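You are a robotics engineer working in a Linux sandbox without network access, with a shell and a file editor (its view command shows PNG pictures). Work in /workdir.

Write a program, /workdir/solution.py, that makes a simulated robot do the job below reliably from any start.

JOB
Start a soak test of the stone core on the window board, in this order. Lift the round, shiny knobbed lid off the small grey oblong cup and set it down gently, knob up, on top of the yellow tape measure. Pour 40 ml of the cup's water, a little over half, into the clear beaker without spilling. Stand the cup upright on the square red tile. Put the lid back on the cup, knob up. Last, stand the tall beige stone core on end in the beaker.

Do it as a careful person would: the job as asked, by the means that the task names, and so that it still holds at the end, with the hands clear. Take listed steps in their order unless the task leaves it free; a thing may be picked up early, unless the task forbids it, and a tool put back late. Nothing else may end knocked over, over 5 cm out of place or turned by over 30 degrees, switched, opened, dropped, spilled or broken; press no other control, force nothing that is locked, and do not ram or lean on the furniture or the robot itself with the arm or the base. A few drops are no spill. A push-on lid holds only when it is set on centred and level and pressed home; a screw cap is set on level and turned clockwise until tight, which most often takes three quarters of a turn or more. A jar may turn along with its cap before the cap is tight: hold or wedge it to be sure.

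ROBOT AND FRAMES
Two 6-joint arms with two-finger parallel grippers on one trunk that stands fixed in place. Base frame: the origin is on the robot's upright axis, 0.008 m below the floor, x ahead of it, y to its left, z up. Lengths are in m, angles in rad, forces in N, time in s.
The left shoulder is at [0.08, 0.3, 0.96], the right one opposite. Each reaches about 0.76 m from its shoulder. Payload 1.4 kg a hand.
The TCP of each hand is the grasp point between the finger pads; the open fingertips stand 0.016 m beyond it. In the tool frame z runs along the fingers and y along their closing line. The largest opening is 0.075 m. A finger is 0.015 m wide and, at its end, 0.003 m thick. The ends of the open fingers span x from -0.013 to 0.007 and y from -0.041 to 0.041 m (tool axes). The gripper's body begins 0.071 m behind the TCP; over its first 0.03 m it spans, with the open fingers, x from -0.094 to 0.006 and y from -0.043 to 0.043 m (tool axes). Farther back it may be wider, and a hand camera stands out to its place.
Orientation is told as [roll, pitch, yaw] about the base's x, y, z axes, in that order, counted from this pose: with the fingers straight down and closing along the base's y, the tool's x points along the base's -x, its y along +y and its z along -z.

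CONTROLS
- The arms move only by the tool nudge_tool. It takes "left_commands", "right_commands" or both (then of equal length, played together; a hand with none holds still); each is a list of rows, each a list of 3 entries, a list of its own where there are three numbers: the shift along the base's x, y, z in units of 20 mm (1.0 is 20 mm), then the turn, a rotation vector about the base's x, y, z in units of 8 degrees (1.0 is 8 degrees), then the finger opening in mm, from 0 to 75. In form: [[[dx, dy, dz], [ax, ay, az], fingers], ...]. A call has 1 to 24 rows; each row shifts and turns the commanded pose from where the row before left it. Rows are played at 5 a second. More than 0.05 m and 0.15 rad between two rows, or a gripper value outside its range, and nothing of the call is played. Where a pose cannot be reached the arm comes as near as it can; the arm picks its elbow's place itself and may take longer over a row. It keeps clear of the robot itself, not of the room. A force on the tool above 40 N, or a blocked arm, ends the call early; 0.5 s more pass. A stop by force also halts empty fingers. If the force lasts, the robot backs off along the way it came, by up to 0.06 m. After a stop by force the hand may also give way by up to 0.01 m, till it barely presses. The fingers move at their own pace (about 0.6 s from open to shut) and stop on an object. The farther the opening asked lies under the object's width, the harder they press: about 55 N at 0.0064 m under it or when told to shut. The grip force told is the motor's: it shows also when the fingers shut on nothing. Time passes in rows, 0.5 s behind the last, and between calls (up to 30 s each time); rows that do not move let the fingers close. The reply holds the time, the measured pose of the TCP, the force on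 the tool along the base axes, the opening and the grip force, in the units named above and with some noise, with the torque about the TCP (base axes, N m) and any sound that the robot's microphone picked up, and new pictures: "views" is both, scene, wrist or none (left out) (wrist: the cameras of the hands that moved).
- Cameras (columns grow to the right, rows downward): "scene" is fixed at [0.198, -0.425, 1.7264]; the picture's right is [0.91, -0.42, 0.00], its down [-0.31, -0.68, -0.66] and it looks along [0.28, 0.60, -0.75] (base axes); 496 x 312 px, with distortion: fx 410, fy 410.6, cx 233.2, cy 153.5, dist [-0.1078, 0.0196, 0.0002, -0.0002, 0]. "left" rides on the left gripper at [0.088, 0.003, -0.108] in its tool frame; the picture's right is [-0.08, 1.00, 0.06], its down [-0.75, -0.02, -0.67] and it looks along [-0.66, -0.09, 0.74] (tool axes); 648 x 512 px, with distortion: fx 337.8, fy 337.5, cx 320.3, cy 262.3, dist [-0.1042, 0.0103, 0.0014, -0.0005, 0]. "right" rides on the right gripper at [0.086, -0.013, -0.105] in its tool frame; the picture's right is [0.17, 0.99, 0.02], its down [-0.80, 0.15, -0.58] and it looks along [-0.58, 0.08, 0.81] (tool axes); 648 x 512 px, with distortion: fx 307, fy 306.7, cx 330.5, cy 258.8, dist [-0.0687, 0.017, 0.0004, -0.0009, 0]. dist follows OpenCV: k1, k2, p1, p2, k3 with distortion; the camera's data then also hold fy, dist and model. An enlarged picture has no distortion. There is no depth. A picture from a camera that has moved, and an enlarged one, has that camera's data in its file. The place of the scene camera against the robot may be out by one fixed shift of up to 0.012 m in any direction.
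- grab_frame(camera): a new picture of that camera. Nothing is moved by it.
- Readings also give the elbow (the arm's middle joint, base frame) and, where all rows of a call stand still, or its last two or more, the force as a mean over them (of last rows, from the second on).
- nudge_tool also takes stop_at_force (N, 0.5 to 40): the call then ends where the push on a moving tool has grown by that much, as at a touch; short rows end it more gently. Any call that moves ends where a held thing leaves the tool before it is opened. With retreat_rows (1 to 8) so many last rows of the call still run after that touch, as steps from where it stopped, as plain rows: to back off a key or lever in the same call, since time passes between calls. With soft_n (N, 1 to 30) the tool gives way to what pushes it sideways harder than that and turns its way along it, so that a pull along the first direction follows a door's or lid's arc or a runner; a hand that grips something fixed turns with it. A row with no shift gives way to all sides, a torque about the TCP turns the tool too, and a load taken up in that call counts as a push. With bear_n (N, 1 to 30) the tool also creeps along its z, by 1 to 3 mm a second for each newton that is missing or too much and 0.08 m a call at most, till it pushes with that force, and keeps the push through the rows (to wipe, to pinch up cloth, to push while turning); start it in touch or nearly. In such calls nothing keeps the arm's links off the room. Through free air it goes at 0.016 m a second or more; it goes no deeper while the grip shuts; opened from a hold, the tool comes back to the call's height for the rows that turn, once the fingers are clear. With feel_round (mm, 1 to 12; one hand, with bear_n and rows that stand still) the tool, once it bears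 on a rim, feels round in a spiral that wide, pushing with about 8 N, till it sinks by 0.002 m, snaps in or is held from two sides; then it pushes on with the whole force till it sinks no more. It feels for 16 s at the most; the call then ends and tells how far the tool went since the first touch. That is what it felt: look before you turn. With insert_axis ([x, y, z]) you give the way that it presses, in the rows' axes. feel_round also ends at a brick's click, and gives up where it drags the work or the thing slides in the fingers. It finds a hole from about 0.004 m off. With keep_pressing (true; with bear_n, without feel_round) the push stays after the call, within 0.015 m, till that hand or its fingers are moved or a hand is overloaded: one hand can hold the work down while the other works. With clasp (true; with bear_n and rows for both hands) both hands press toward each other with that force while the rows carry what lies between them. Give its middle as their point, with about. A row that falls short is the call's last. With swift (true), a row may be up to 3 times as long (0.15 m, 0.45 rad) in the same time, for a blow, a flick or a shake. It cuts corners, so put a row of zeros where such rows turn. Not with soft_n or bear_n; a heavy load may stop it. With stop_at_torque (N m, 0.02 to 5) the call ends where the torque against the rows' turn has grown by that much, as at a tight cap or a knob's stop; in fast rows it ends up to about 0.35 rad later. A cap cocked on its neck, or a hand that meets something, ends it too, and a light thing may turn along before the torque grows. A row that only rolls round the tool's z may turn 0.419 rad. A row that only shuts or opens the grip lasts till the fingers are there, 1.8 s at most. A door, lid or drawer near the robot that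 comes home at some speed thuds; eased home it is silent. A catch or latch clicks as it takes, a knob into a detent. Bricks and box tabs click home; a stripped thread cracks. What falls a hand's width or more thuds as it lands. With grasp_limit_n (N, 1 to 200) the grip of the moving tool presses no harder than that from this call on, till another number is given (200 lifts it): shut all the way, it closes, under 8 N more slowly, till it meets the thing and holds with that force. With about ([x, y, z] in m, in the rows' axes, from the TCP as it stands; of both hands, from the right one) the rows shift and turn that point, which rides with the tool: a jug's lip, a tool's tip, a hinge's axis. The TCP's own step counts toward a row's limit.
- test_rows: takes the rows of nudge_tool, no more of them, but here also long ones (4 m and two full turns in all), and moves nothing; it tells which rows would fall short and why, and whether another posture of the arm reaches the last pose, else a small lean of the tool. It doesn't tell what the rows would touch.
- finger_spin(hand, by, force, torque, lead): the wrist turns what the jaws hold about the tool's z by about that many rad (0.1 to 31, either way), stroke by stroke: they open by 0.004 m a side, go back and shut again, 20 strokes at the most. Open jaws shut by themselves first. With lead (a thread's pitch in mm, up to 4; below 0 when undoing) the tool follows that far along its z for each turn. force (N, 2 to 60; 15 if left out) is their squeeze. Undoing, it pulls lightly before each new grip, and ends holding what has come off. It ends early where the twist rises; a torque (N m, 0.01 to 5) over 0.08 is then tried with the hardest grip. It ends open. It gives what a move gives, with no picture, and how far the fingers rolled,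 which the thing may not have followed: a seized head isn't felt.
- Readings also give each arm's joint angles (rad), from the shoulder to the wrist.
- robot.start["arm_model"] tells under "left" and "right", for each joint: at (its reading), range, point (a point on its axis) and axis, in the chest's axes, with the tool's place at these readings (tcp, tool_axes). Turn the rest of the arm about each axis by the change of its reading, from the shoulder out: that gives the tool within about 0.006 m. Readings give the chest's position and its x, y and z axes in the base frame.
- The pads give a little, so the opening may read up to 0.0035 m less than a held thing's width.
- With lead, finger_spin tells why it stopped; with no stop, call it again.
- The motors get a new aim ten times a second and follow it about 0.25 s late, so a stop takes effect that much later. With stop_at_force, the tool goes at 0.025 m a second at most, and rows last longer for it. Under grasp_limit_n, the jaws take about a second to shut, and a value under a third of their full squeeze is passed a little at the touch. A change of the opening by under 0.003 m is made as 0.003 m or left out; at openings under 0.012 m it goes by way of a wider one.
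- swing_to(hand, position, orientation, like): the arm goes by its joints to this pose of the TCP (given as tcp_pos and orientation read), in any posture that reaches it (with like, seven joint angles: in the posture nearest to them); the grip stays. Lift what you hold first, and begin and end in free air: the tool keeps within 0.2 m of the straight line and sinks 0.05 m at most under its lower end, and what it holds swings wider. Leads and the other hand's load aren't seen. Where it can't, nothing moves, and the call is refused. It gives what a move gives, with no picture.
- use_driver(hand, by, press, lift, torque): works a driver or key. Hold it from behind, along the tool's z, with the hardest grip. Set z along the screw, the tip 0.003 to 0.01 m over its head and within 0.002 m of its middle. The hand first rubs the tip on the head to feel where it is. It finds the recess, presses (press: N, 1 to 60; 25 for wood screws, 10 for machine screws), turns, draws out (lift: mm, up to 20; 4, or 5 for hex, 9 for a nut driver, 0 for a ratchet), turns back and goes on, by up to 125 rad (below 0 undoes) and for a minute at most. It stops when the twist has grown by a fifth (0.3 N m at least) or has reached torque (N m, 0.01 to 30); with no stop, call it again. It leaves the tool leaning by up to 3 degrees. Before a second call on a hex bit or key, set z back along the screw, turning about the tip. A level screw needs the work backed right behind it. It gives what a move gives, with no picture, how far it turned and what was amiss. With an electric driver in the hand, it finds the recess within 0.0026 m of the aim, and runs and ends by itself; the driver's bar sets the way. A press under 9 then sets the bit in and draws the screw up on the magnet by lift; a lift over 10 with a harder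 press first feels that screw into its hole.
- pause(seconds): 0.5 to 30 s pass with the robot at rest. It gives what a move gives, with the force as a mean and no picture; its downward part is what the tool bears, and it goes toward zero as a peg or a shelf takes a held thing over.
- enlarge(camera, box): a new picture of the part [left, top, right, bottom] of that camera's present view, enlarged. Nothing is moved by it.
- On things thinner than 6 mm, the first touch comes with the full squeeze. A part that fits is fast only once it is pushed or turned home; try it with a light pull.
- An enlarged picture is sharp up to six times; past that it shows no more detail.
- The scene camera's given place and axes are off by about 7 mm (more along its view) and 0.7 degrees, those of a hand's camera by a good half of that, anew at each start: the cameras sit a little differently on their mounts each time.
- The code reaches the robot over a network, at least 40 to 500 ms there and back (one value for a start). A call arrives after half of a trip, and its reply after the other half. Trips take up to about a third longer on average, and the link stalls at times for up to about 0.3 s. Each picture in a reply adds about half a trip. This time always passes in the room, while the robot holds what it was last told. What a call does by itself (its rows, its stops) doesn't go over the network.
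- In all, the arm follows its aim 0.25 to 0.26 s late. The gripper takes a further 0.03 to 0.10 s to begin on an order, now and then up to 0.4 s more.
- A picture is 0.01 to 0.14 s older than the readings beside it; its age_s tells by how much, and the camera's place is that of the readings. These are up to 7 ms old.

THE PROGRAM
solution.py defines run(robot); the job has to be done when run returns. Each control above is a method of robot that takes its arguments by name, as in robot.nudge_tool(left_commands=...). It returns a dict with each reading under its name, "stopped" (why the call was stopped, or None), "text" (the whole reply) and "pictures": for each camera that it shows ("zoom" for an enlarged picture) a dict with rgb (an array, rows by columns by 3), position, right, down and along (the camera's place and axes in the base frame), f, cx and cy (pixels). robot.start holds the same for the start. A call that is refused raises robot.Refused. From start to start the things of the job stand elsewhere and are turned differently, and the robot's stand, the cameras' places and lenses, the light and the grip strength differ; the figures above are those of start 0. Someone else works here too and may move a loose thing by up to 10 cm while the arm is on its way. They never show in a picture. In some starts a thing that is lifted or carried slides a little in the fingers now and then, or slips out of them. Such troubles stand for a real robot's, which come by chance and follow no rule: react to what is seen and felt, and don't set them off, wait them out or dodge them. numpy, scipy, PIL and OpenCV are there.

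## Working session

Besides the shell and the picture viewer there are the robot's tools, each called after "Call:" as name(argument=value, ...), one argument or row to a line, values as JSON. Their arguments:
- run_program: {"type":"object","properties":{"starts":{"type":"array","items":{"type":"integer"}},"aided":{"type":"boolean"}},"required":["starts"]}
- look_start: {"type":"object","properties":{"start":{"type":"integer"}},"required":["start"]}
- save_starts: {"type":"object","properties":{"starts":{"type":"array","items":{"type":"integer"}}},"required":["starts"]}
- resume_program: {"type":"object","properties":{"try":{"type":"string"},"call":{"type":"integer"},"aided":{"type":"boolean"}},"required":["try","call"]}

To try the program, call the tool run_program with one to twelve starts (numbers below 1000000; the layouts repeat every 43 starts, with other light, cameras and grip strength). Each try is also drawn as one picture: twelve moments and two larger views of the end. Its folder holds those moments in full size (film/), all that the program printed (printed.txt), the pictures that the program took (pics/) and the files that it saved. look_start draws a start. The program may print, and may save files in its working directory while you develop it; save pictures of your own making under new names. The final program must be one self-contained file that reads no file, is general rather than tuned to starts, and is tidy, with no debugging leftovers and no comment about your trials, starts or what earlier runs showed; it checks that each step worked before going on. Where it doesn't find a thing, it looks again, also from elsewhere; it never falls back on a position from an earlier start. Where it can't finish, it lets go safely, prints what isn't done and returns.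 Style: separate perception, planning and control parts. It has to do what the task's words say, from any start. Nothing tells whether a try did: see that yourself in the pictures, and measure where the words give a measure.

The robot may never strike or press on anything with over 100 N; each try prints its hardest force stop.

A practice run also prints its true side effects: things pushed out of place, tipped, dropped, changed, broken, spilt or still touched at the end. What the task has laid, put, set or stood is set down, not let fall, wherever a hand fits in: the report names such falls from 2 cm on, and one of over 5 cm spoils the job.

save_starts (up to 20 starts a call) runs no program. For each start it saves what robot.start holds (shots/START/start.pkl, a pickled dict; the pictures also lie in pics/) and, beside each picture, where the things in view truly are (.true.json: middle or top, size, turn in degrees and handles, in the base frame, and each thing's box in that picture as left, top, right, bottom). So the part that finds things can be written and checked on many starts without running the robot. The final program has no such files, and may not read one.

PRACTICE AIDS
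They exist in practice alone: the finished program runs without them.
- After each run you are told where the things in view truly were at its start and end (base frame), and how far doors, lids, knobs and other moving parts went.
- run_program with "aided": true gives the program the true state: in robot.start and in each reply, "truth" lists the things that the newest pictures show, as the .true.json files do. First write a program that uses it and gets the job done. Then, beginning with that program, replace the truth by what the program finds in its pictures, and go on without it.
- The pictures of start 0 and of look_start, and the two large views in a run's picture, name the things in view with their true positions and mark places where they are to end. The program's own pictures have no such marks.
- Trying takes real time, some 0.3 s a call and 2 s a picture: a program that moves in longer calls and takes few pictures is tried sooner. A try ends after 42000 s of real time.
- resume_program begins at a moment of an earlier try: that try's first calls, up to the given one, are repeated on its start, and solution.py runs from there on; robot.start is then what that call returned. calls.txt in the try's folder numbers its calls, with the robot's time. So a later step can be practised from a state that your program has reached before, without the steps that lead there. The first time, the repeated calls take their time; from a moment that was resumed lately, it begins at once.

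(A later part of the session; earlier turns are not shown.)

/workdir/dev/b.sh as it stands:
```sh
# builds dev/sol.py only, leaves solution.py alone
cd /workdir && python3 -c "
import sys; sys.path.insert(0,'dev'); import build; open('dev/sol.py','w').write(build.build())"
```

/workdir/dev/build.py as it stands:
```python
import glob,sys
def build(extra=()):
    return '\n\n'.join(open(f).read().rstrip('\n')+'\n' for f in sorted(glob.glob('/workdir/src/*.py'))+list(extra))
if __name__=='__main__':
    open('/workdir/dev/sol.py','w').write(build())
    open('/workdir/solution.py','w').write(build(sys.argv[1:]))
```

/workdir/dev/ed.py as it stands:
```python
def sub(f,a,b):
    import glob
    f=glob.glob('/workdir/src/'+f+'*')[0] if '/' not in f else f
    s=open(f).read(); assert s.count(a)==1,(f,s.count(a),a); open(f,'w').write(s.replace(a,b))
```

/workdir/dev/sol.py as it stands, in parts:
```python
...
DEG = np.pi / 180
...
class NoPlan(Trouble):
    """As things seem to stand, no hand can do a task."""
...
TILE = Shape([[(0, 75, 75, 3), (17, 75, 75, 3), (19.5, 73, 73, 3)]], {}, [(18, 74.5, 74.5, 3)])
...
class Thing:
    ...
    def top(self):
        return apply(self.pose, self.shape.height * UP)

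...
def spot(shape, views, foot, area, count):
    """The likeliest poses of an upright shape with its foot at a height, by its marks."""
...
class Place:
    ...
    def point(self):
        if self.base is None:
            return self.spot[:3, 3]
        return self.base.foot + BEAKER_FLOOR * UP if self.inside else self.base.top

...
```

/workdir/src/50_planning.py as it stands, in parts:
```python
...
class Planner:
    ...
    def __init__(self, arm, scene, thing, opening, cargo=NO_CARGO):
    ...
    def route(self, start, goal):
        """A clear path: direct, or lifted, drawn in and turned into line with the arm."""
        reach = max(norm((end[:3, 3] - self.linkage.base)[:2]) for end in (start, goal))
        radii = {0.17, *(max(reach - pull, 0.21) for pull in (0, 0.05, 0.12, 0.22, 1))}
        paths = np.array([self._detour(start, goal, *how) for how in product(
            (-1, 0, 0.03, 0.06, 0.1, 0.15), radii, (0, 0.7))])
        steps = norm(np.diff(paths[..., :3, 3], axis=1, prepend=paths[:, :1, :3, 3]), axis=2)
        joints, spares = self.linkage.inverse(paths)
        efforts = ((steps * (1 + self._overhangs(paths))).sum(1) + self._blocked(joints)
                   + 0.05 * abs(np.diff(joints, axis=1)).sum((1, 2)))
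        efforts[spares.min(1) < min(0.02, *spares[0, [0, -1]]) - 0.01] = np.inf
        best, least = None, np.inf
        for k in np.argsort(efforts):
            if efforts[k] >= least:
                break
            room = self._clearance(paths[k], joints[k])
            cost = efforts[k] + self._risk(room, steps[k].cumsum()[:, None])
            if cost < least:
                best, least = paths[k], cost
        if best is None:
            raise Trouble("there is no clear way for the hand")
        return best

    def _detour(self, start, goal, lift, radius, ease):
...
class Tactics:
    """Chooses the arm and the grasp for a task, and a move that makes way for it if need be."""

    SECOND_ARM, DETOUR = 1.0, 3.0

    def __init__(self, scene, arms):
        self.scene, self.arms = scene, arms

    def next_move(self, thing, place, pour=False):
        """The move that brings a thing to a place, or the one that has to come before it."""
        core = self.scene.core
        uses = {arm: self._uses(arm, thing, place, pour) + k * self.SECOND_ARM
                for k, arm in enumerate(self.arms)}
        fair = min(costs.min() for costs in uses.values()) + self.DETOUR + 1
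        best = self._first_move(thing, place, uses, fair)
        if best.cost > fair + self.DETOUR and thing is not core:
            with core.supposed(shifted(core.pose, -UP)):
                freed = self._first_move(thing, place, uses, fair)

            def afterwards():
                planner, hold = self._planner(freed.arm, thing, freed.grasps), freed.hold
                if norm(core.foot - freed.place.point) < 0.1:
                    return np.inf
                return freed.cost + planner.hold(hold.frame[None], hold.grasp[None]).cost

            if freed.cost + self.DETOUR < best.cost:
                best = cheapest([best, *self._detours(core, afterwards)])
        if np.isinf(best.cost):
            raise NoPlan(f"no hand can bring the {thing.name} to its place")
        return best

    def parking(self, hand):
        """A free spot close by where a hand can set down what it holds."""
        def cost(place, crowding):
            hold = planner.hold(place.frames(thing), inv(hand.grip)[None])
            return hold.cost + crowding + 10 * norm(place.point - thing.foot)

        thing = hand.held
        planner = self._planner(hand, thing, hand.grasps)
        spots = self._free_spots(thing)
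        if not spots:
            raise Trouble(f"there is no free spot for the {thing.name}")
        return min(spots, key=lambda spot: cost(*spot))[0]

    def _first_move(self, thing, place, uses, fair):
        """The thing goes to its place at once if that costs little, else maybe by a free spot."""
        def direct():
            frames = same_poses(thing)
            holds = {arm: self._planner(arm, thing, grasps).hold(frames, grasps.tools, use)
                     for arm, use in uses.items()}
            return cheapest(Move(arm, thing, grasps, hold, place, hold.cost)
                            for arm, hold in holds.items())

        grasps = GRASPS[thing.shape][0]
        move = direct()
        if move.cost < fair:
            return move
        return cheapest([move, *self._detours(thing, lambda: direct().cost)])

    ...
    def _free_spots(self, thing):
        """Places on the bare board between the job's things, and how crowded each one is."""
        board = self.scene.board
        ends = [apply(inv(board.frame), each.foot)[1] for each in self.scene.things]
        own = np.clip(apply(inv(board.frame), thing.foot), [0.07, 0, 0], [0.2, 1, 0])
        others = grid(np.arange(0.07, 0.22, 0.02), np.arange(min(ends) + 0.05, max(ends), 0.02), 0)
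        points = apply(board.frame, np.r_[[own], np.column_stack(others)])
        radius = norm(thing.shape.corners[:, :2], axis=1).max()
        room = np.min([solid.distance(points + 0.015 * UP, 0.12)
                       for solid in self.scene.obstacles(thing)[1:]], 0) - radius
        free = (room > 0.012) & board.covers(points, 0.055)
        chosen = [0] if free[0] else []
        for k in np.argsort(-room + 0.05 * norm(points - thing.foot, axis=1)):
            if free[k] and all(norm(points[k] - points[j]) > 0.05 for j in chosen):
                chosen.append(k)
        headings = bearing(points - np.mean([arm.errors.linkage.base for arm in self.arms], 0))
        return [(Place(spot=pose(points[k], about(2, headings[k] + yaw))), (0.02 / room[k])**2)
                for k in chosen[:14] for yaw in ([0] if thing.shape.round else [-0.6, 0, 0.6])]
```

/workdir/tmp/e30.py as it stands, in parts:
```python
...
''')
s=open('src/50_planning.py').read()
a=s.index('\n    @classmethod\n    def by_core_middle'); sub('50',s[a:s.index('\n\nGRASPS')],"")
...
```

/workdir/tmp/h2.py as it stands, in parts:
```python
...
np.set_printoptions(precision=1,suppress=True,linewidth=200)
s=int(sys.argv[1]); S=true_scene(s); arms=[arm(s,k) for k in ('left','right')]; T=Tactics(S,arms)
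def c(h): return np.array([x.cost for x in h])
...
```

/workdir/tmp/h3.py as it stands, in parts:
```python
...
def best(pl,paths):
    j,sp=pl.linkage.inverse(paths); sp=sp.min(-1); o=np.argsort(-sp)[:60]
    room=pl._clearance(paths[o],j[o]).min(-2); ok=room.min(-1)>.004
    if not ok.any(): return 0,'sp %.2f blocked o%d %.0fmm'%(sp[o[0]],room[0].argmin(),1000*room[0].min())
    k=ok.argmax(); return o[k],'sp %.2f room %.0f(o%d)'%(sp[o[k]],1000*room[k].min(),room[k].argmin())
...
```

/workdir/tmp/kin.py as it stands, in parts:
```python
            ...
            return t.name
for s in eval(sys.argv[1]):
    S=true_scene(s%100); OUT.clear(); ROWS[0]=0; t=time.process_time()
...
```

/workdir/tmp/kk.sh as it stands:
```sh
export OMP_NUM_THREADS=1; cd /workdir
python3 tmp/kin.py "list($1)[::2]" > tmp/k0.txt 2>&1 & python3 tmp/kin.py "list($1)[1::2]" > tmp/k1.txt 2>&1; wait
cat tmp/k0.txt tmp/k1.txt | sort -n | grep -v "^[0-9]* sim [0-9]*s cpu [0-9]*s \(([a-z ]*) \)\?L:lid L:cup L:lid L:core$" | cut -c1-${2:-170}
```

```bash
cd /workdir && python3 - <<'E'
import sys; sys.path.insert(0,'dev')
from ed import sub
sub('50','''    def __init__(self, scene, arms):
        self.scene, self.arms = scene, arms

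    def next_move(self, thing, place, pour=False):
        """The move that brings a thing to a place, or the one that has to come before it."""
        core = self.scene.core
''','''    def __init__(self, scene, arms):
        self.scene, self.arms, self.yaws = scene, arms, self.FEW_YAWS

    def next_move(self, thing, place, pour=False):
        """The move that brings a thing to a place, or the one that has to come before it."""
        for self.yaws in (self.FEW_YAWS, self.MANY_YAWS):
            move = self._best_move(thing, place, pour)
            if np.isfinite(move.cost):
                return move
        raise NoPlan(f"no hand can bring the {thing.name} to its place")

    def _best_move(self, thing, place, pour):
        core = self.scene.core
''')
sub('50','''        if np.isinf(best.cost):
            raise NoPlan(f"no hand can bring the {thing.name} to its place")
        return best
''','''        return best
''')
sub('50','''    SECOND_ARM, DETOUR = 1.0, 3.0
''','''    SECOND_ARM, DETOUR = 1.0, 3.0
    # How the cup may be turned at a free spot, counted from pointing away from the robot.
    FEW_YAWS, MANY_YAWS = (-0.6, 0, 0.6), np.arange(-75, 76, 15) * DEG
''')
sub('50','else [-0.6, 0, 0.6])]','else self.yaws)]')
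# keep the public methods together
s=open('src/50_planning.py').read()
a=s.index('    def _best_move('); b=s.index('    def parking('); c=s.index('    def _first_move(')
open('src/50_planning.py','w').write(s[:a]+s[b:c]+s[a:b]+s[c:])
s=open('tmp/kin.py').read()
s=s.replace("for s in eval(sys.argv[1]):","Job.TRIES=3\nfor s in eval(sys.argv[1]):")
open('tmp/kin.py','w').write(s)
E
bash dev/b.sh; sed -i 's/S=true_scene(s); arms=\[arm(s,k)/S=mixed(s); arms=[arm(s%100,k)/' tmp/h2.py; bash tmp/kk.sh "[10312,13620,14140,14200,10239,10739,11439,11939,12639,13339,13639,13739,14039]" 130
```

```text
10239 sim 258s cpu 15s (b 0.72 0.73 t 0.71) L:lid R:cup* L:cup L:lid R:core L:core
10312 sim 88s cpu 28s (b 0.49 0.63 t 0.53) R:lid Trouble: no hand can bring the cup to its place Trouble: no hand can bring the cu
10739 sim 260s cpu 17s (b 0.74 0.72 t 0.71) R:lid R:cup* L:cup L:cup L:lid R:core Trouble: the cup isn't where it was
11439 sim 211s cpu 14s (b 0.71 0.71 t 0.70) L:lid L:cup* L:cup L:lid R:core
11939 sim 60s cpu 21s (b 0.69 0.64 t 0.74) L:lid Trouble: no hand can bring the cup to its place Trouble: no hand can bring the cu
12639 sim 113s cpu 22s (b 0.72 0.74 t 0.71) R:lid L:core Trouble: no hand can bring the cup to its place Trouble: no hand can brin
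13339 sim 80s cpu 22s (b 0.71 0.70 t 0.73) R:lid Trouble: no hand can bring the cup to its place Trouble: no hand can bring the cu
13620 sim 244s cpu 23s (b 0.49 0.66 t 0.46) L:lid L:core R:cup* L:cup L:lid L:core
13639 sim 82s cpu 21s (b 0.69 0.69 t 0.74) R:lid Trouble: no hand can bring the cup to its place Trouble: no hand can bring the cu
13739 sim 85s cpu 22s (b 0.71 0.68 t 0.73) R:lid Trouble: no hand can bring the cup to its place Trouble: no hand can bring the cu
14039 sim 64s cpu 22s (b 0.66 0.71 t 0.74) L:lid Trouble: no hand can bring the cup to its place Trouble: no hand can bring the cu
14140 sim 226s cpu 22s (b 0.49 0.70 t 0.55) L:lid R:cup* L:cup L:lid R:core
14200 sim 253s cpu 23s (b 0.50 0.67 t 0.48) L:lid R:core R:cup* L:cup L:lid L:core
```

```bash
cd /workdir && python3 - <<'E'
import sys; sys.path.insert(0,'dev')
from ed import sub
sub('50','''        if self.base is None:
            return self.spot[:3, 3]
        return self.base.foot''','''        """The middle of it; on a tile at arm's length, a little nearer."""
        if self.base is None:
            return self.spot[:3, 3]
        if self.base.shape is TILE:
            return self.base.top - [np.interp(self.base.top[0], (0.74, 0.8), (0, 0.02)), 0, 0]
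        return self.base.foot''')
E
bash dev/b.sh; bash tmp/kk.sh "[10939,11939,13339,13639,13739,14039]+list(range(43))" 130
```

```text
0 sim 222s cpu 16s L:lid R:cup L:cup L:lid L:core
1 sim 216s cpu 15s L:lid R:cup L:cup L:lid L:core
3 sim 200s cpu 15s L:lid L:cup* L:cup L:lid L:core
5 sim 221s cpu 15s L:lid R:cup L:cup L:lid L:core
6 sim 226s cpu 14s L:lid R:cup L:cup L:lid R:core
8 sim 213s cpu 15s L:lid R:cup L:cup L:lid L:core
11 sim 260s cpu 15s L:lid R:cup L:cup L:lid R:core L:core
13 sim 193s cpu 14s L:lid L:core risk0.7(o6 29mm) L:cup L:lid L:core
17 sim 216s cpu 14s L:lid R:cup L:cup L:lid L:core
23 sim 218s cpu 15s L:lid R:cup* L:cup L:lid L:core
26 sim 191s cpu 15s L:lid L:cup* L:cup L:lid L:core
28 sim 222s cpu 16s L:lid R:cup L:cup L:lid L:core
29 sim 208s cpu 11s R:lid L:cup L:lid R:core
32 sim 217s cpu 15s L:lid R:cup L:cup L:lid L:core
34 sim 197s cpu 14s L:lid L:core L:cup L:lid L:core
35 sim 210s cpu 15s L:lid R:cup L:cup L:lid L:core
36 sim 245s cpu 22s L:lid L:core R:cup* L:cup L:lid L:core
39 sim 218s cpu 12s R:lid R:cup L:cup L:lid R:core
40 sim 215s cpu 14s L:lid R:cup L:cup L:lid L:core
41 sim 214s cpu 19s L:lid R:cup* L:cup L:lid L:core
42 sim 230s cpu 18s L:lid L:core L:cup* L:cup L:lid L:core
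10939 sim 223s cpu 14s (b 0.73 0.69 t 0.74) R:lid R:cup L:cup L:lid R:core
11939 sim 191s cpu 12s (b 0.69 0.64 t 0.74) L:lid L:cup L:lid R:core
13339 sim 123s cpu 24s (b 0.71 0.70 t 0.73) R:lid L:core Trouble: no hand can bring the cup to its place Trouble: no hand can brin
13639 sim 116s cpu 27s (b 0.69 0.69 t 0.74) R:lid L:core Trouble: no hand can bring the cup to its place Trouble: no hand can brin
13739 sim 227s cpu 13s (b 0.71 0.68 t 0.73) R:lid R:cup* L:cup L:lid R:core
14039 sim 221s cpu 13s (b 0.66 0.71 t 0.74) L:lid R:cup L:cup L:lid L:core
```

```bash
cd /workdir && python3 dev/build.py dev/spy.py && cp -r src tmp/src_036
```

```text
(no output)
```

Call:
run_program(
  starts=[211,254,297,340,307,324,329],
  aided=true,
)

```text
start 211: the program ran to its end; ended at 310 s after 168 calls; force stops 0; side effects: none; picture: runs/036_start211/film.png
truly, at the start (base frame, m): plug middle [0.638, -0.116, 0.945], turned -177.0 degrees; tape measure middle [0.63, 0.074, 0.884], turned -151.0 degrees; gauging cup middle [0.638, -0.116, 0.894], turned -177.0 degrees; test beaker middle [0.742, -0.02, 0.902], turned 120.0 degrees; lifted quarry tile middle [0.779, 0.256, 0.867], turned -173.0 degrees; stone core middle [0.574, -0.258, 0.929], turned 142.0 degrees; yellow card middle [0.421, -0.172, 0.858], its own corners [[0.418, -0.135, 0.857], [0.384, -0.178, 0.857], [0.423, -0.209, 0.857], [0.457, -0.166, 0.857]], 100% lying open; scrap of red barrier tape middle [0.465, -0.274, 0.862], its own corners [[0.406, -0.219, 0.857], [0.385, -0.266, 0.86], [0.524, -0.329, 0.859], [0.545, -0.284, 0.857]], 83% lying open; tape measure hook middle [0.593, 0.053, 0.869], slid to -0.0 (shut 0.0, open 0.074)
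truly, at the end (base frame, m): plug middle [0.768, 0.254, 0.965], turned -128.0 degrees; tape measure middle [0.631, 0.074, 0.884], turned -150.0 degrees; gauging cup middle [0.767, 0.256, 0.914], turned 171.0 degrees; test beaker middle [0.742, -0.02, 0.902], turned 120.0 degrees; lifted quarry tile middle [0.779, 0.256, 0.867], turned -173.0 degrees; stone core middle [0.744, -0.018, 0.933], turned 178.0 degrees; yellow card middle [0.421, -0.172, 0.858], its own corners [[0.418, -0.135, 0.857], [0.384, -0.178, 0.857], [0.423, -0.209, 0.857], [0.457, -0.166, 0.857]], 100% lying open; scrap of red barrier tape middle [0.465, -0.274, 0.862], its own corners [[0.406, -0.219, 0.857], [0.385, -0.266, 0.86], [0.524, -0.329, 0.86], [0.545, -0.284, 0.857]], 83% lying open
truly, parts that move: tape measure hook slides from 0 (shut) to 74 (open) mm: -0 at the start, -0 to -0 on the way, -0 at the end; laser level head turns from 0 (shut) to 360 (open) degrees: 0 at the start, 0 to 0 on the way, 0 at the end; laser level power button slides from 0 (shut) to 3 (open) mm: -0 at the start, -0 to -0 on the way, -0 at the end; front window right casement turns from 0 (shut) to 75 (open) degrees: 0 at the start, 0 to 0 on the way, 0 at the end
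Done: find the things
Done: set the lid on the tape measure
Poured 41.1 ml of 70.6 ml.
Done: pour 40 ml into the beaker and stand the cup on the tile
Done: put the lid back on the cup
Done: stand the core in the beaker
Done: check that all still stands in its place

start 254: the program ran to its end; ended at 398 s after 224 calls; force stops 0; side effects: none; picture: runs/036_start254/film.png
truly, at the start (base frame, m): plug middle [0.638, -0.116, 0.945], turned -177.0 degrees; tape measure middle [0.63, 0.074, 0.884], turned -151.0 degrees; gauging cup middle [0.638, -0.116, 0.894], turned -177.0 degrees; test beaker middle [0.742, -0.02, 0.902], turned 120.0 degrees; lifted quarry tile middle [0.779, 0.256, 0.867], turned -173.0 degrees; stone core middle [0.574, -0.258, 0.929], turned 142.0 degrees; yellow card middle [0.421, -0.172, 0.858], its own corners [[0.418, -0.135, 0.857], [0.384, -0.178, 0.857], [0.423, -0.209, 0.857], [0.457, -0.166, 0.857]], 100% lying open; scrap of red barrier tape middle [0.465, -0.274, 0.862], its own corners [[0.406, -0.219, 0.857], [0.385, -0.266, 0.86], [0.524, -0.329, 0.859], [0.545, -0.284, 0.857]], 83% lying open; tape measure hook middle [0.593, 0.053, 0.869], slid to -0.0 (shut 0.0, open 0.074)
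truly, at the end (base frame, m): plug middle [0.766, 0.255, 0.965], turned -127.0 degrees; tape measure middle [0.63, 0.074, 0.884], turned -151.0 degrees; gauging cup middle [0.767, 0.256, 0.914], turned 170.0 degrees; test beaker middle [0.742, -0.02, 0.902], turned 120.0 degrees; lifted quarry tile middle [0.779, 0.256, 0.867], turned -173.0 degrees; stone core middle [0.745, -0.018, 0.933], turned -172.0 degrees; yellow card middle [0.421, -0.172, 0.858], its own corners [[0.418, -0.135, 0.857], [0.384, -0.178, 0.857], [0.423, -0.209, 0.857], [0.457, -0.166, 0.857]], 100% lying open; scrap of red barrier tape middle [0.465, -0.274, 0.862], its own corners [[0.406, -0.219, 0.857], [0.385, -0.266, 0.86], [0.524, -0.329, 0.86], [0.545, -0.284, 0.857]], 83% lying open
truly, parts that move: tape measure hook slides from 0 (shut) to 74 (open) mm: -0 at the start, -0 to -0 on the way, -0 at the end; laser level head turns from 0 (shut) to 360 (open) degrees: 0 at the start, 0 to 0 on the way, 0 at the end; laser level power button slides from 0 (shut) to 3 (open) mm: -0 at the start, -0 to -0 on the way, -0 at the end; front window right casement turns from 0 (shut) to 75 (open) degrees: 0 at the start, 0 to 0 on the way, 0 at the end
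Done: find the things
Done: set the lid on the tape measure
Trouble: the cup isn't where it was
Trouble: the cup isn't where it was
Trouble: the cup isn't where it was
Trouble: the cup isn't where it was
Poured 38.1 ml of 71.3 ml.
Done: pour 40 ml into the beaker and stand the cup on the tile
Done: put the lid back on the cup
Done: stand the core in the beaker
Done: check that all still stands in its place

start 297: the program ran to its end; ended at 525 s after 283 calls; force stops 0; side effects: none; picture: runs/036_start297/film.png
truly, at the start (base frame, m): plug middle [0.638, -0.116, 0.945], turned -177.0 degrees; tape measure middle [0.63, 0.074, 0.884], turned -151.0 degrees; gauging cup middle [0.638, -0.116, 0.894], turned -177.0 degrees; test beaker middle [0.742, -0.02, 0.902], turned 120.0 degrees; lifted quarry tile middle [0.779, 0.256, 0.867], turned -173.0 degrees; stone core middle [0.574, -0.258, 0.929], turned 142.0 degrees; yellow card middle [0.421, -0.172, 0.858], its own corners [[0.418, -0.135, 0.857], [0.384, -0.178, 0.857], [0.423, -0.209, 0.857], [0.457, -0.166, 0.857]], 100% lying open; scrap of red barrier tape middle [0.465, -0.274, 0.862], its own corners [[0.406, -0.218, 0.857], [0.385, -0.266, 0.86], [0.524, -0.329, 0.86], [0.545, -0.284, 0.857]], 84% lying open; tape measure hook middle [0.593, 0.053, 0.869], slid to -0.0 (shut 0.0, open 0.074)
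truly, at the end (base frame, m): plug middle [0.749, 0.256, 0.965], turned -137.0 degrees; tape measure middle [0.63, 0.074, 0.884], turned -151.0 degrees; gauging cup middle [0.763, 0.255, 0.914], turned 172.0 degrees; test beaker middle [0.737, -0.057, 0.902], turned 119.0 degrees; lifted quarry tile middle [0.779, 0.256, 0.867], turned -173.0 degrees; stone core middle [0.574, -0.258, 0.929], turned 142.0 degrees; yellow card middle [0.421, -0.172, 0.858], its own corners [[0.418, -0.135, 0.857], [0.384, -0.178, 0.857], [0.423, -0.209, 0.857], [0.457, -0.166, 0.857]], 100% lying open; scrap of red barrier tape middle [0.465, -0.274, 0.862], its own corners [[0.406, -0.218, 0.858], [0.385, -0.266, 0.86], [0.524, -0.329, 0.86], [0.545, -0.284, 0.857]], 84% lying open
truly, parts that move: tape measure hook slides from 0 (shut) to 74 (open) mm: -0 at the start, -0 to -0 on the way, -0 at the end; laser level head turns from 0 (shut) to 360 (open) degrees: 0 at the start, 0 to 0 on the way, 0 at the end; laser level power button slides from 0 (shut) to 3 (open) mm: -0 at the start, -0 to -0 on the way, -0 at the end
Done: find the things
Done: set the lid on the tape measure
Trouble: the left arm stopped: stopped in row 5 (left hand): the held thing left the tool; the commanded pose is now the measured one
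Trouble: the cup slid in the fingers
Poured 35.1 ml of 70.6 ml.
Trouble: too little water was poured
Poured 39.6 ml of 70.6 ml.
Done: pour 40 ml into the beaker and stand the cup on the tile
Done: put the lid back on the cup
Trouble: no hand can bring the core to its place
Trouble: no hand can bring the core to its place
Trouble: no hand can bring the core to its place
Trouble: no hand can bring the core to its place
Trouble: no hand can bring the core to its place
Trouble: no hand can bring the core to its place
Trouble: no hand can bring the core to its place
Trouble: no hand can bring the core to its place
NOT done: stand the core in the beaker
NOT done: check that all still stands in its place

start 340: the program ran to its end; ended at 270 s after 171 calls; force stops 0; side effects: none; picture: runs/036_start340/film.png
truly, at the start (base frame, m): plug middle [0.638, -0.116, 0.945], turned -177.0 degrees; tape measure middle [0.63, 0.074, 0.884], turned -151.0 degrees; gauging cup middle [0.638, -0.116, 0.894], turned -177.0 degrees; test beaker middle [0.742, -0.02, 0.902], turned 120.0 degrees; lifted quarry tile middle [0.779, 0.256, 0.867], turned -173.0 degrees; stone core middle [0.574, -0.258, 0.929], turned 142.0 degrees; yellow card middle [0.421, -0.172, 0.858], its own corners [[0.418, -0.135, 0.857], [0.384, -0.178, 0.857], [0.423, -0.209, 0.857], [0.457, -0.166, 0.857]], 100% lying open; scrap of red barrier tape middle [0.465, -0.274, 0.862], its own corners [[0.406, -0.218, 0.858], [0.385, -0.266, 0.86], [0.524, -0.329, 0.86], [0.545, -0.284, 0.857]], 84% lying open; tape measure hook middle [0.593, 0.053, 0.869], slid to -0.0 (shut 0.0, open 0.074)
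truly, at the end (base frame, m): plug middle [0.772, 0.257, 0.965], turned -140.0 degrees; tape measure middle [0.63, 0.074, 0.884], turned -151.0 degrees; gauging cup middle [0.77, 0.256, 0.914], turned 169.0 degrees; test beaker middle [0.742, -0.02, 0.902], turned 120.0 degrees; lifted quarry tile middle [0.779, 0.256, 0.867], turned -173.0 degrees; stone core middle [0.741, -0.018, 0.933], turned -177.0 degrees; yellow card middle [0.421, -0.172, 0.858], its own corners [[0.418, -0.135, 0.857], [0.384, -0.178, 0.857], [0.423, -0.209, 0.857], [0.457, -0.166, 0.857]], 100% lying open; scrap of red barrier tape middle [0.465, -0.273, 0.862], its own corners [[0.406, -0.218, 0.858], [0.385, -0.266, 0.86], [0.524, -0.329, 0.86], [0.545, -0.284, 0.857]], 85% lying open
truly, parts that move: tape measure hook slides from 0 (shut) to 74 (open) mm: -0 at the start, -0 to -0 on the way, -0 at the end; laser level head turns from 0 (shut) to 360 (open) degrees: 0 at the start, 0 to 0 on the way, 0 at the end; laser level power button slides from 0 (shut) to 3 (open) mm: -0 at the start, -0 to -0 on the way, -0 at the end; front window right casement turns from 0 (shut) to 75 (open) degrees: 0 at the start, 0 to 0 on the way, 0 at the end
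Done: find the things
Done: set the lid on the tape measure
Trouble: the tile isn't where it was
Poured 41.9 ml of 72.9 ml.
Done: pour 40 ml into the beaker and stand the cup on the tile
Done: put the lid back on the cup
Done: stand the core in the beaker
Done: check that all still stands in its place

start 307: the program ran to its end; ended at 263 s after 161 calls; force stops 0; side effects: none; picture: runs/036_start307/film.png
truly, at the start (base frame, m): plug middle [0.593, -0.08, 0.948], turned 33.0 degrees; tape measure middle [0.596, 0.055, 0.886], turned -155.0 degrees; gauging cup middle [0.593, -0.08, 0.897], turned 33.0 degrees; test beaker middle [0.622, 0.164, 0.905], turned -82.0 degrees; lifted quarry tile middle [0.582, 0.359, 0.87], turned 175.0 degrees; stone core middle [0.703, -0.152, 0.932], turned 104.0 degrees; yellow card middle [0.528, -0.192, 0.861], its own corners [[0.504, -0.164, 0.86], [0.501, -0.219, 0.86], [0.551, -0.221, 0.86], [0.554, -0.166, 0.86]], 100% lying open; scrap of red barrier tape middle [0.623, -0.25, 0.866], its own corners [[0.543, -0.24, 0.86], [0.554, -0.29, 0.864], [0.703, -0.26, 0.862], [0.694, -0.211, 0.86]], 81% lying open; tape measure hook middle [0.559, 0.037, 0.872], slid to -0.0 (shut 0.0, open 0.071); laser level power button middle [0.589, 0.589, 0.902], slid to -0.0 (shut 0.0, open 0.003); laser level middle [0.654, 0.57, 0.981], turned -107.0 degrees
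truly, at the end (base frame, m): plug middle [0.586, 0.361, 0.968], turned 65.0 degrees; tape measure middle [0.596, 0.055, 0.886], turned -154.0 degrees; gauging cup middle [0.586, 0.361, 0.917], turned 20.0 degrees; test beaker middle [0.622, 0.164, 0.905], turned -82.0 degrees; lifted quarry tile middle [0.582, 0.359, 0.87], turned 175.0 degrees; stone core middle [0.625, 0.168, 0.936], turned 124.0 degrees; laser level power button middle [0.589, 0.589, 0.902], slid to -0.0 (shut 0.0, open 0.003)
truly, parts that move: tape measure hook slides from 0 (shut) to 71 (open) mm: -0 at the start, -0 to -0 on the way, -0 at the end; laser level power button slides from 0 (shut) to 3 (open) mm: -0 at the start, -0 to -0 on the way, -0 at the end; laser level head turns from 0 (shut) to 360 (open) degrees: 0 at the start, 0 to 0 on the way, 0 at the end; front window right casement turns from 0 (shut) to 75 (open) degrees: 0 at the start, 0 to 0 on the way, 0 at the end
Done: find the things
Done: set the lid on the tape measure
Poured 44.0 ml of 71.3 ml.
Done: pour 40 ml into the beaker and stand the cup on the tile
Done: put the lid back on the cup
Done: stand the core in the beaker
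Done: check that all still stands in its place

start 324: the program ran to its end; ended at 300 s after 172 calls; force stops 0; side effects: none; picture: runs/036_start324/film.png
truly, at the start (base frame, m): plug middle [0.541, -0.007, 0.95], turned -91.0 degrees; tape measure middle [0.575, 0.121, 0.888], turned -14.0 degrees; gauging cup middle [0.541, -0.007, 0.899], turned -91.0 degrees; test beaker middle [0.539, 0.23, 0.907], turned -39.0 degrees; lifted quarry tile middle [0.613, 0.45, 0.871], turned 4.0 degrees; stone core middle [0.663, -0.053, 0.934], turned 103.0 degrees; yellow card middle [0.498, -0.113, 0.862], its own corners [[0.474, -0.085, 0.862], [0.472, -0.14, 0.862], [0.522, -0.142, 0.862], [0.524, -0.087, 0.862]], 100% lying open; scrap of red barrier tape middle [0.594, -0.17, 0.867], its own corners [[0.514, -0.161, 0.862], [0.525, -0.211, 0.866], [0.674, -0.179, 0.864], [0.664, -0.131, 0.862]], 81% lying open; laser level middle [0.616, 0.65, 0.982], turned -106.0 degrees; laser level head middle [0.621, 0.648, 1.016], turned to 0.0 degrees (shut 0.0, open 360.0)
truly, at the end (base frame, m): plug middle [0.617, 0.451, 0.97], turned -52.0 degrees; tape measure middle [0.577, 0.121, 0.888], turned -14.0 degrees; gauging cup middle [0.616, 0.449, 0.919], turned -140.0 degrees; test beaker middle [0.539, 0.23, 0.907], turned -39.0 degrees; lifted quarry tile middle [0.613, 0.45, 0.871], turned 4.0 degrees; stone core middle [0.54, 0.23, 0.938], turned 124.0 degrees; laser level head middle [0.621, 0.648, 1.016], turned to 0.0 degrees (shut 0.0, open 360.0)
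truly, parts that move: laser level head turns from 0 (shut) to 360 (open) degrees: 0 at the start, 0 to 0 on the way, 0 at the end; tape measure hook slides from 0 (shut) to 72 (open) mm: -0 at the start, -0 to -0 on the way, -0 at the end; laser level power button slides from 0 (shut) to 3 (open) mm: -0 at the start, -0 to -0 on the way, -0 at the end; front window right casement turns from 0 (shut) to 75 (open) degrees: 0 at the start, 0 to 0 on the way, 0 at the end
Done: find the things
Done: set the lid on the tape measure
Poured 41.8 ml of 71.3 ml.
Done: pour 40 ml into the beaker and stand the cup on the tile
Done: put the lid back on the cup
Done: stand the core in the beaker
Done: check that all still stands in its place

start 329: the program ran to its end; ended at 293 s after 180 calls; force stops 0; side effects: none; picture: runs/036_start329/film.png
truly, at the start (base frame, m): plug middle [0.584, 0.001, 0.953], turned -20.0 degrees; tape measure middle [0.686, 0.155, 0.893], turned 155.0 degrees; gauging cup middle [0.584, 0.001, 0.902], turned -139.0 degrees; test beaker middle [0.518, 0.243, 0.91], turned -96.0 degrees; lifted quarry tile middle [0.531, 0.422, 0.875], turned 44.0 degrees; stone core middle [0.698, -0.03, 0.937], turned 29.0 degrees; yellow card middle [0.563, -0.093, 0.866], its own corners [[0.535, -0.069, 0.865], [0.541, -0.124, 0.865], [0.591, -0.118, 0.865], [0.585, -0.063, 0.865]], 100% lying open; scrap of red barrier tape middle [0.667, -0.134, 0.871], its own corners [[0.586, -0.138, 0.865], [0.605, -0.186, 0.869], [0.747, -0.131, 0.867], [0.73, -0.085, 0.865]], 81% lying open
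truly, at the end (base frame, m): plug middle [0.536, 0.423, 0.973], turned 26.0 degrees; tape measure middle [0.686, 0.155, 0.893], turned 155.0 degrees; gauging cup middle [0.536, 0.423, 0.922], turned -169.0 degrees; test beaker middle [0.518, 0.243, 0.91], turned -96.0 degrees; lifted quarry tile middle [0.531, 0.422, 0.875], turned 44.0 degrees; stone core middle [0.522, 0.241, 0.941], turned 66.0 degrees; laser level head middle [0.568, 0.678, 1.02], turned to 0.0 degrees (shut 0.0, open 360.0); laser level middle [0.563, 0.679, 0.986], turned -97.0 degrees
truly, parts that move: tape measure hook slides from 0 (shut) to 75 (open) mm: -0 at the start, -0 to -0 on the way, -0 at the end; laser level head turns from 0 (shut) to 360 (open) degrees: 0 at the start, 0 to 0 on the way, 0 at the end; laser level power button slides from 0 (shut) to 3 (open) mm: -0 at the start, -0 to -0 on the way, -0 at the end
Done: find the things
Done: set the lid on the tape measure
Poured 43.3 ml of 71.3 ml.
Done: pour 40 ml into the beaker and stand the cup on the tile
Trouble: the left arm stopped: stopped in row 1 (left hand): the held thing left the tool; the commanded pose is now the measured one
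Done: put the lid back on the cup
Done: stand the core in the beaker
Done: check that all still stands in its place
```

```bash
cd /workdir && wc -l src/* && ls runs | tail -20
```

```text
    39 src/00_head.py
   133 src/10_geometry.py
   166 src/20_robot.py
   169 src/25_things.py
   248 src/30_views.py
   231 src/35_board.py
   233 src/40_finding.py
   429 src/50_planning.py
   171 src/70_arm.py
   248 src/75_hand.py
   230 src/90_job.py
  2297 total
031_start36
031_start37
033_start38
033_start39
033_start40
033_start41
033_start42
035_start125
035_start168
035_start29
035_start3
035_start39
035_start82
036_start211
036_start254
036_start297
036_start307
036_start324
036_start329
036_start340
```

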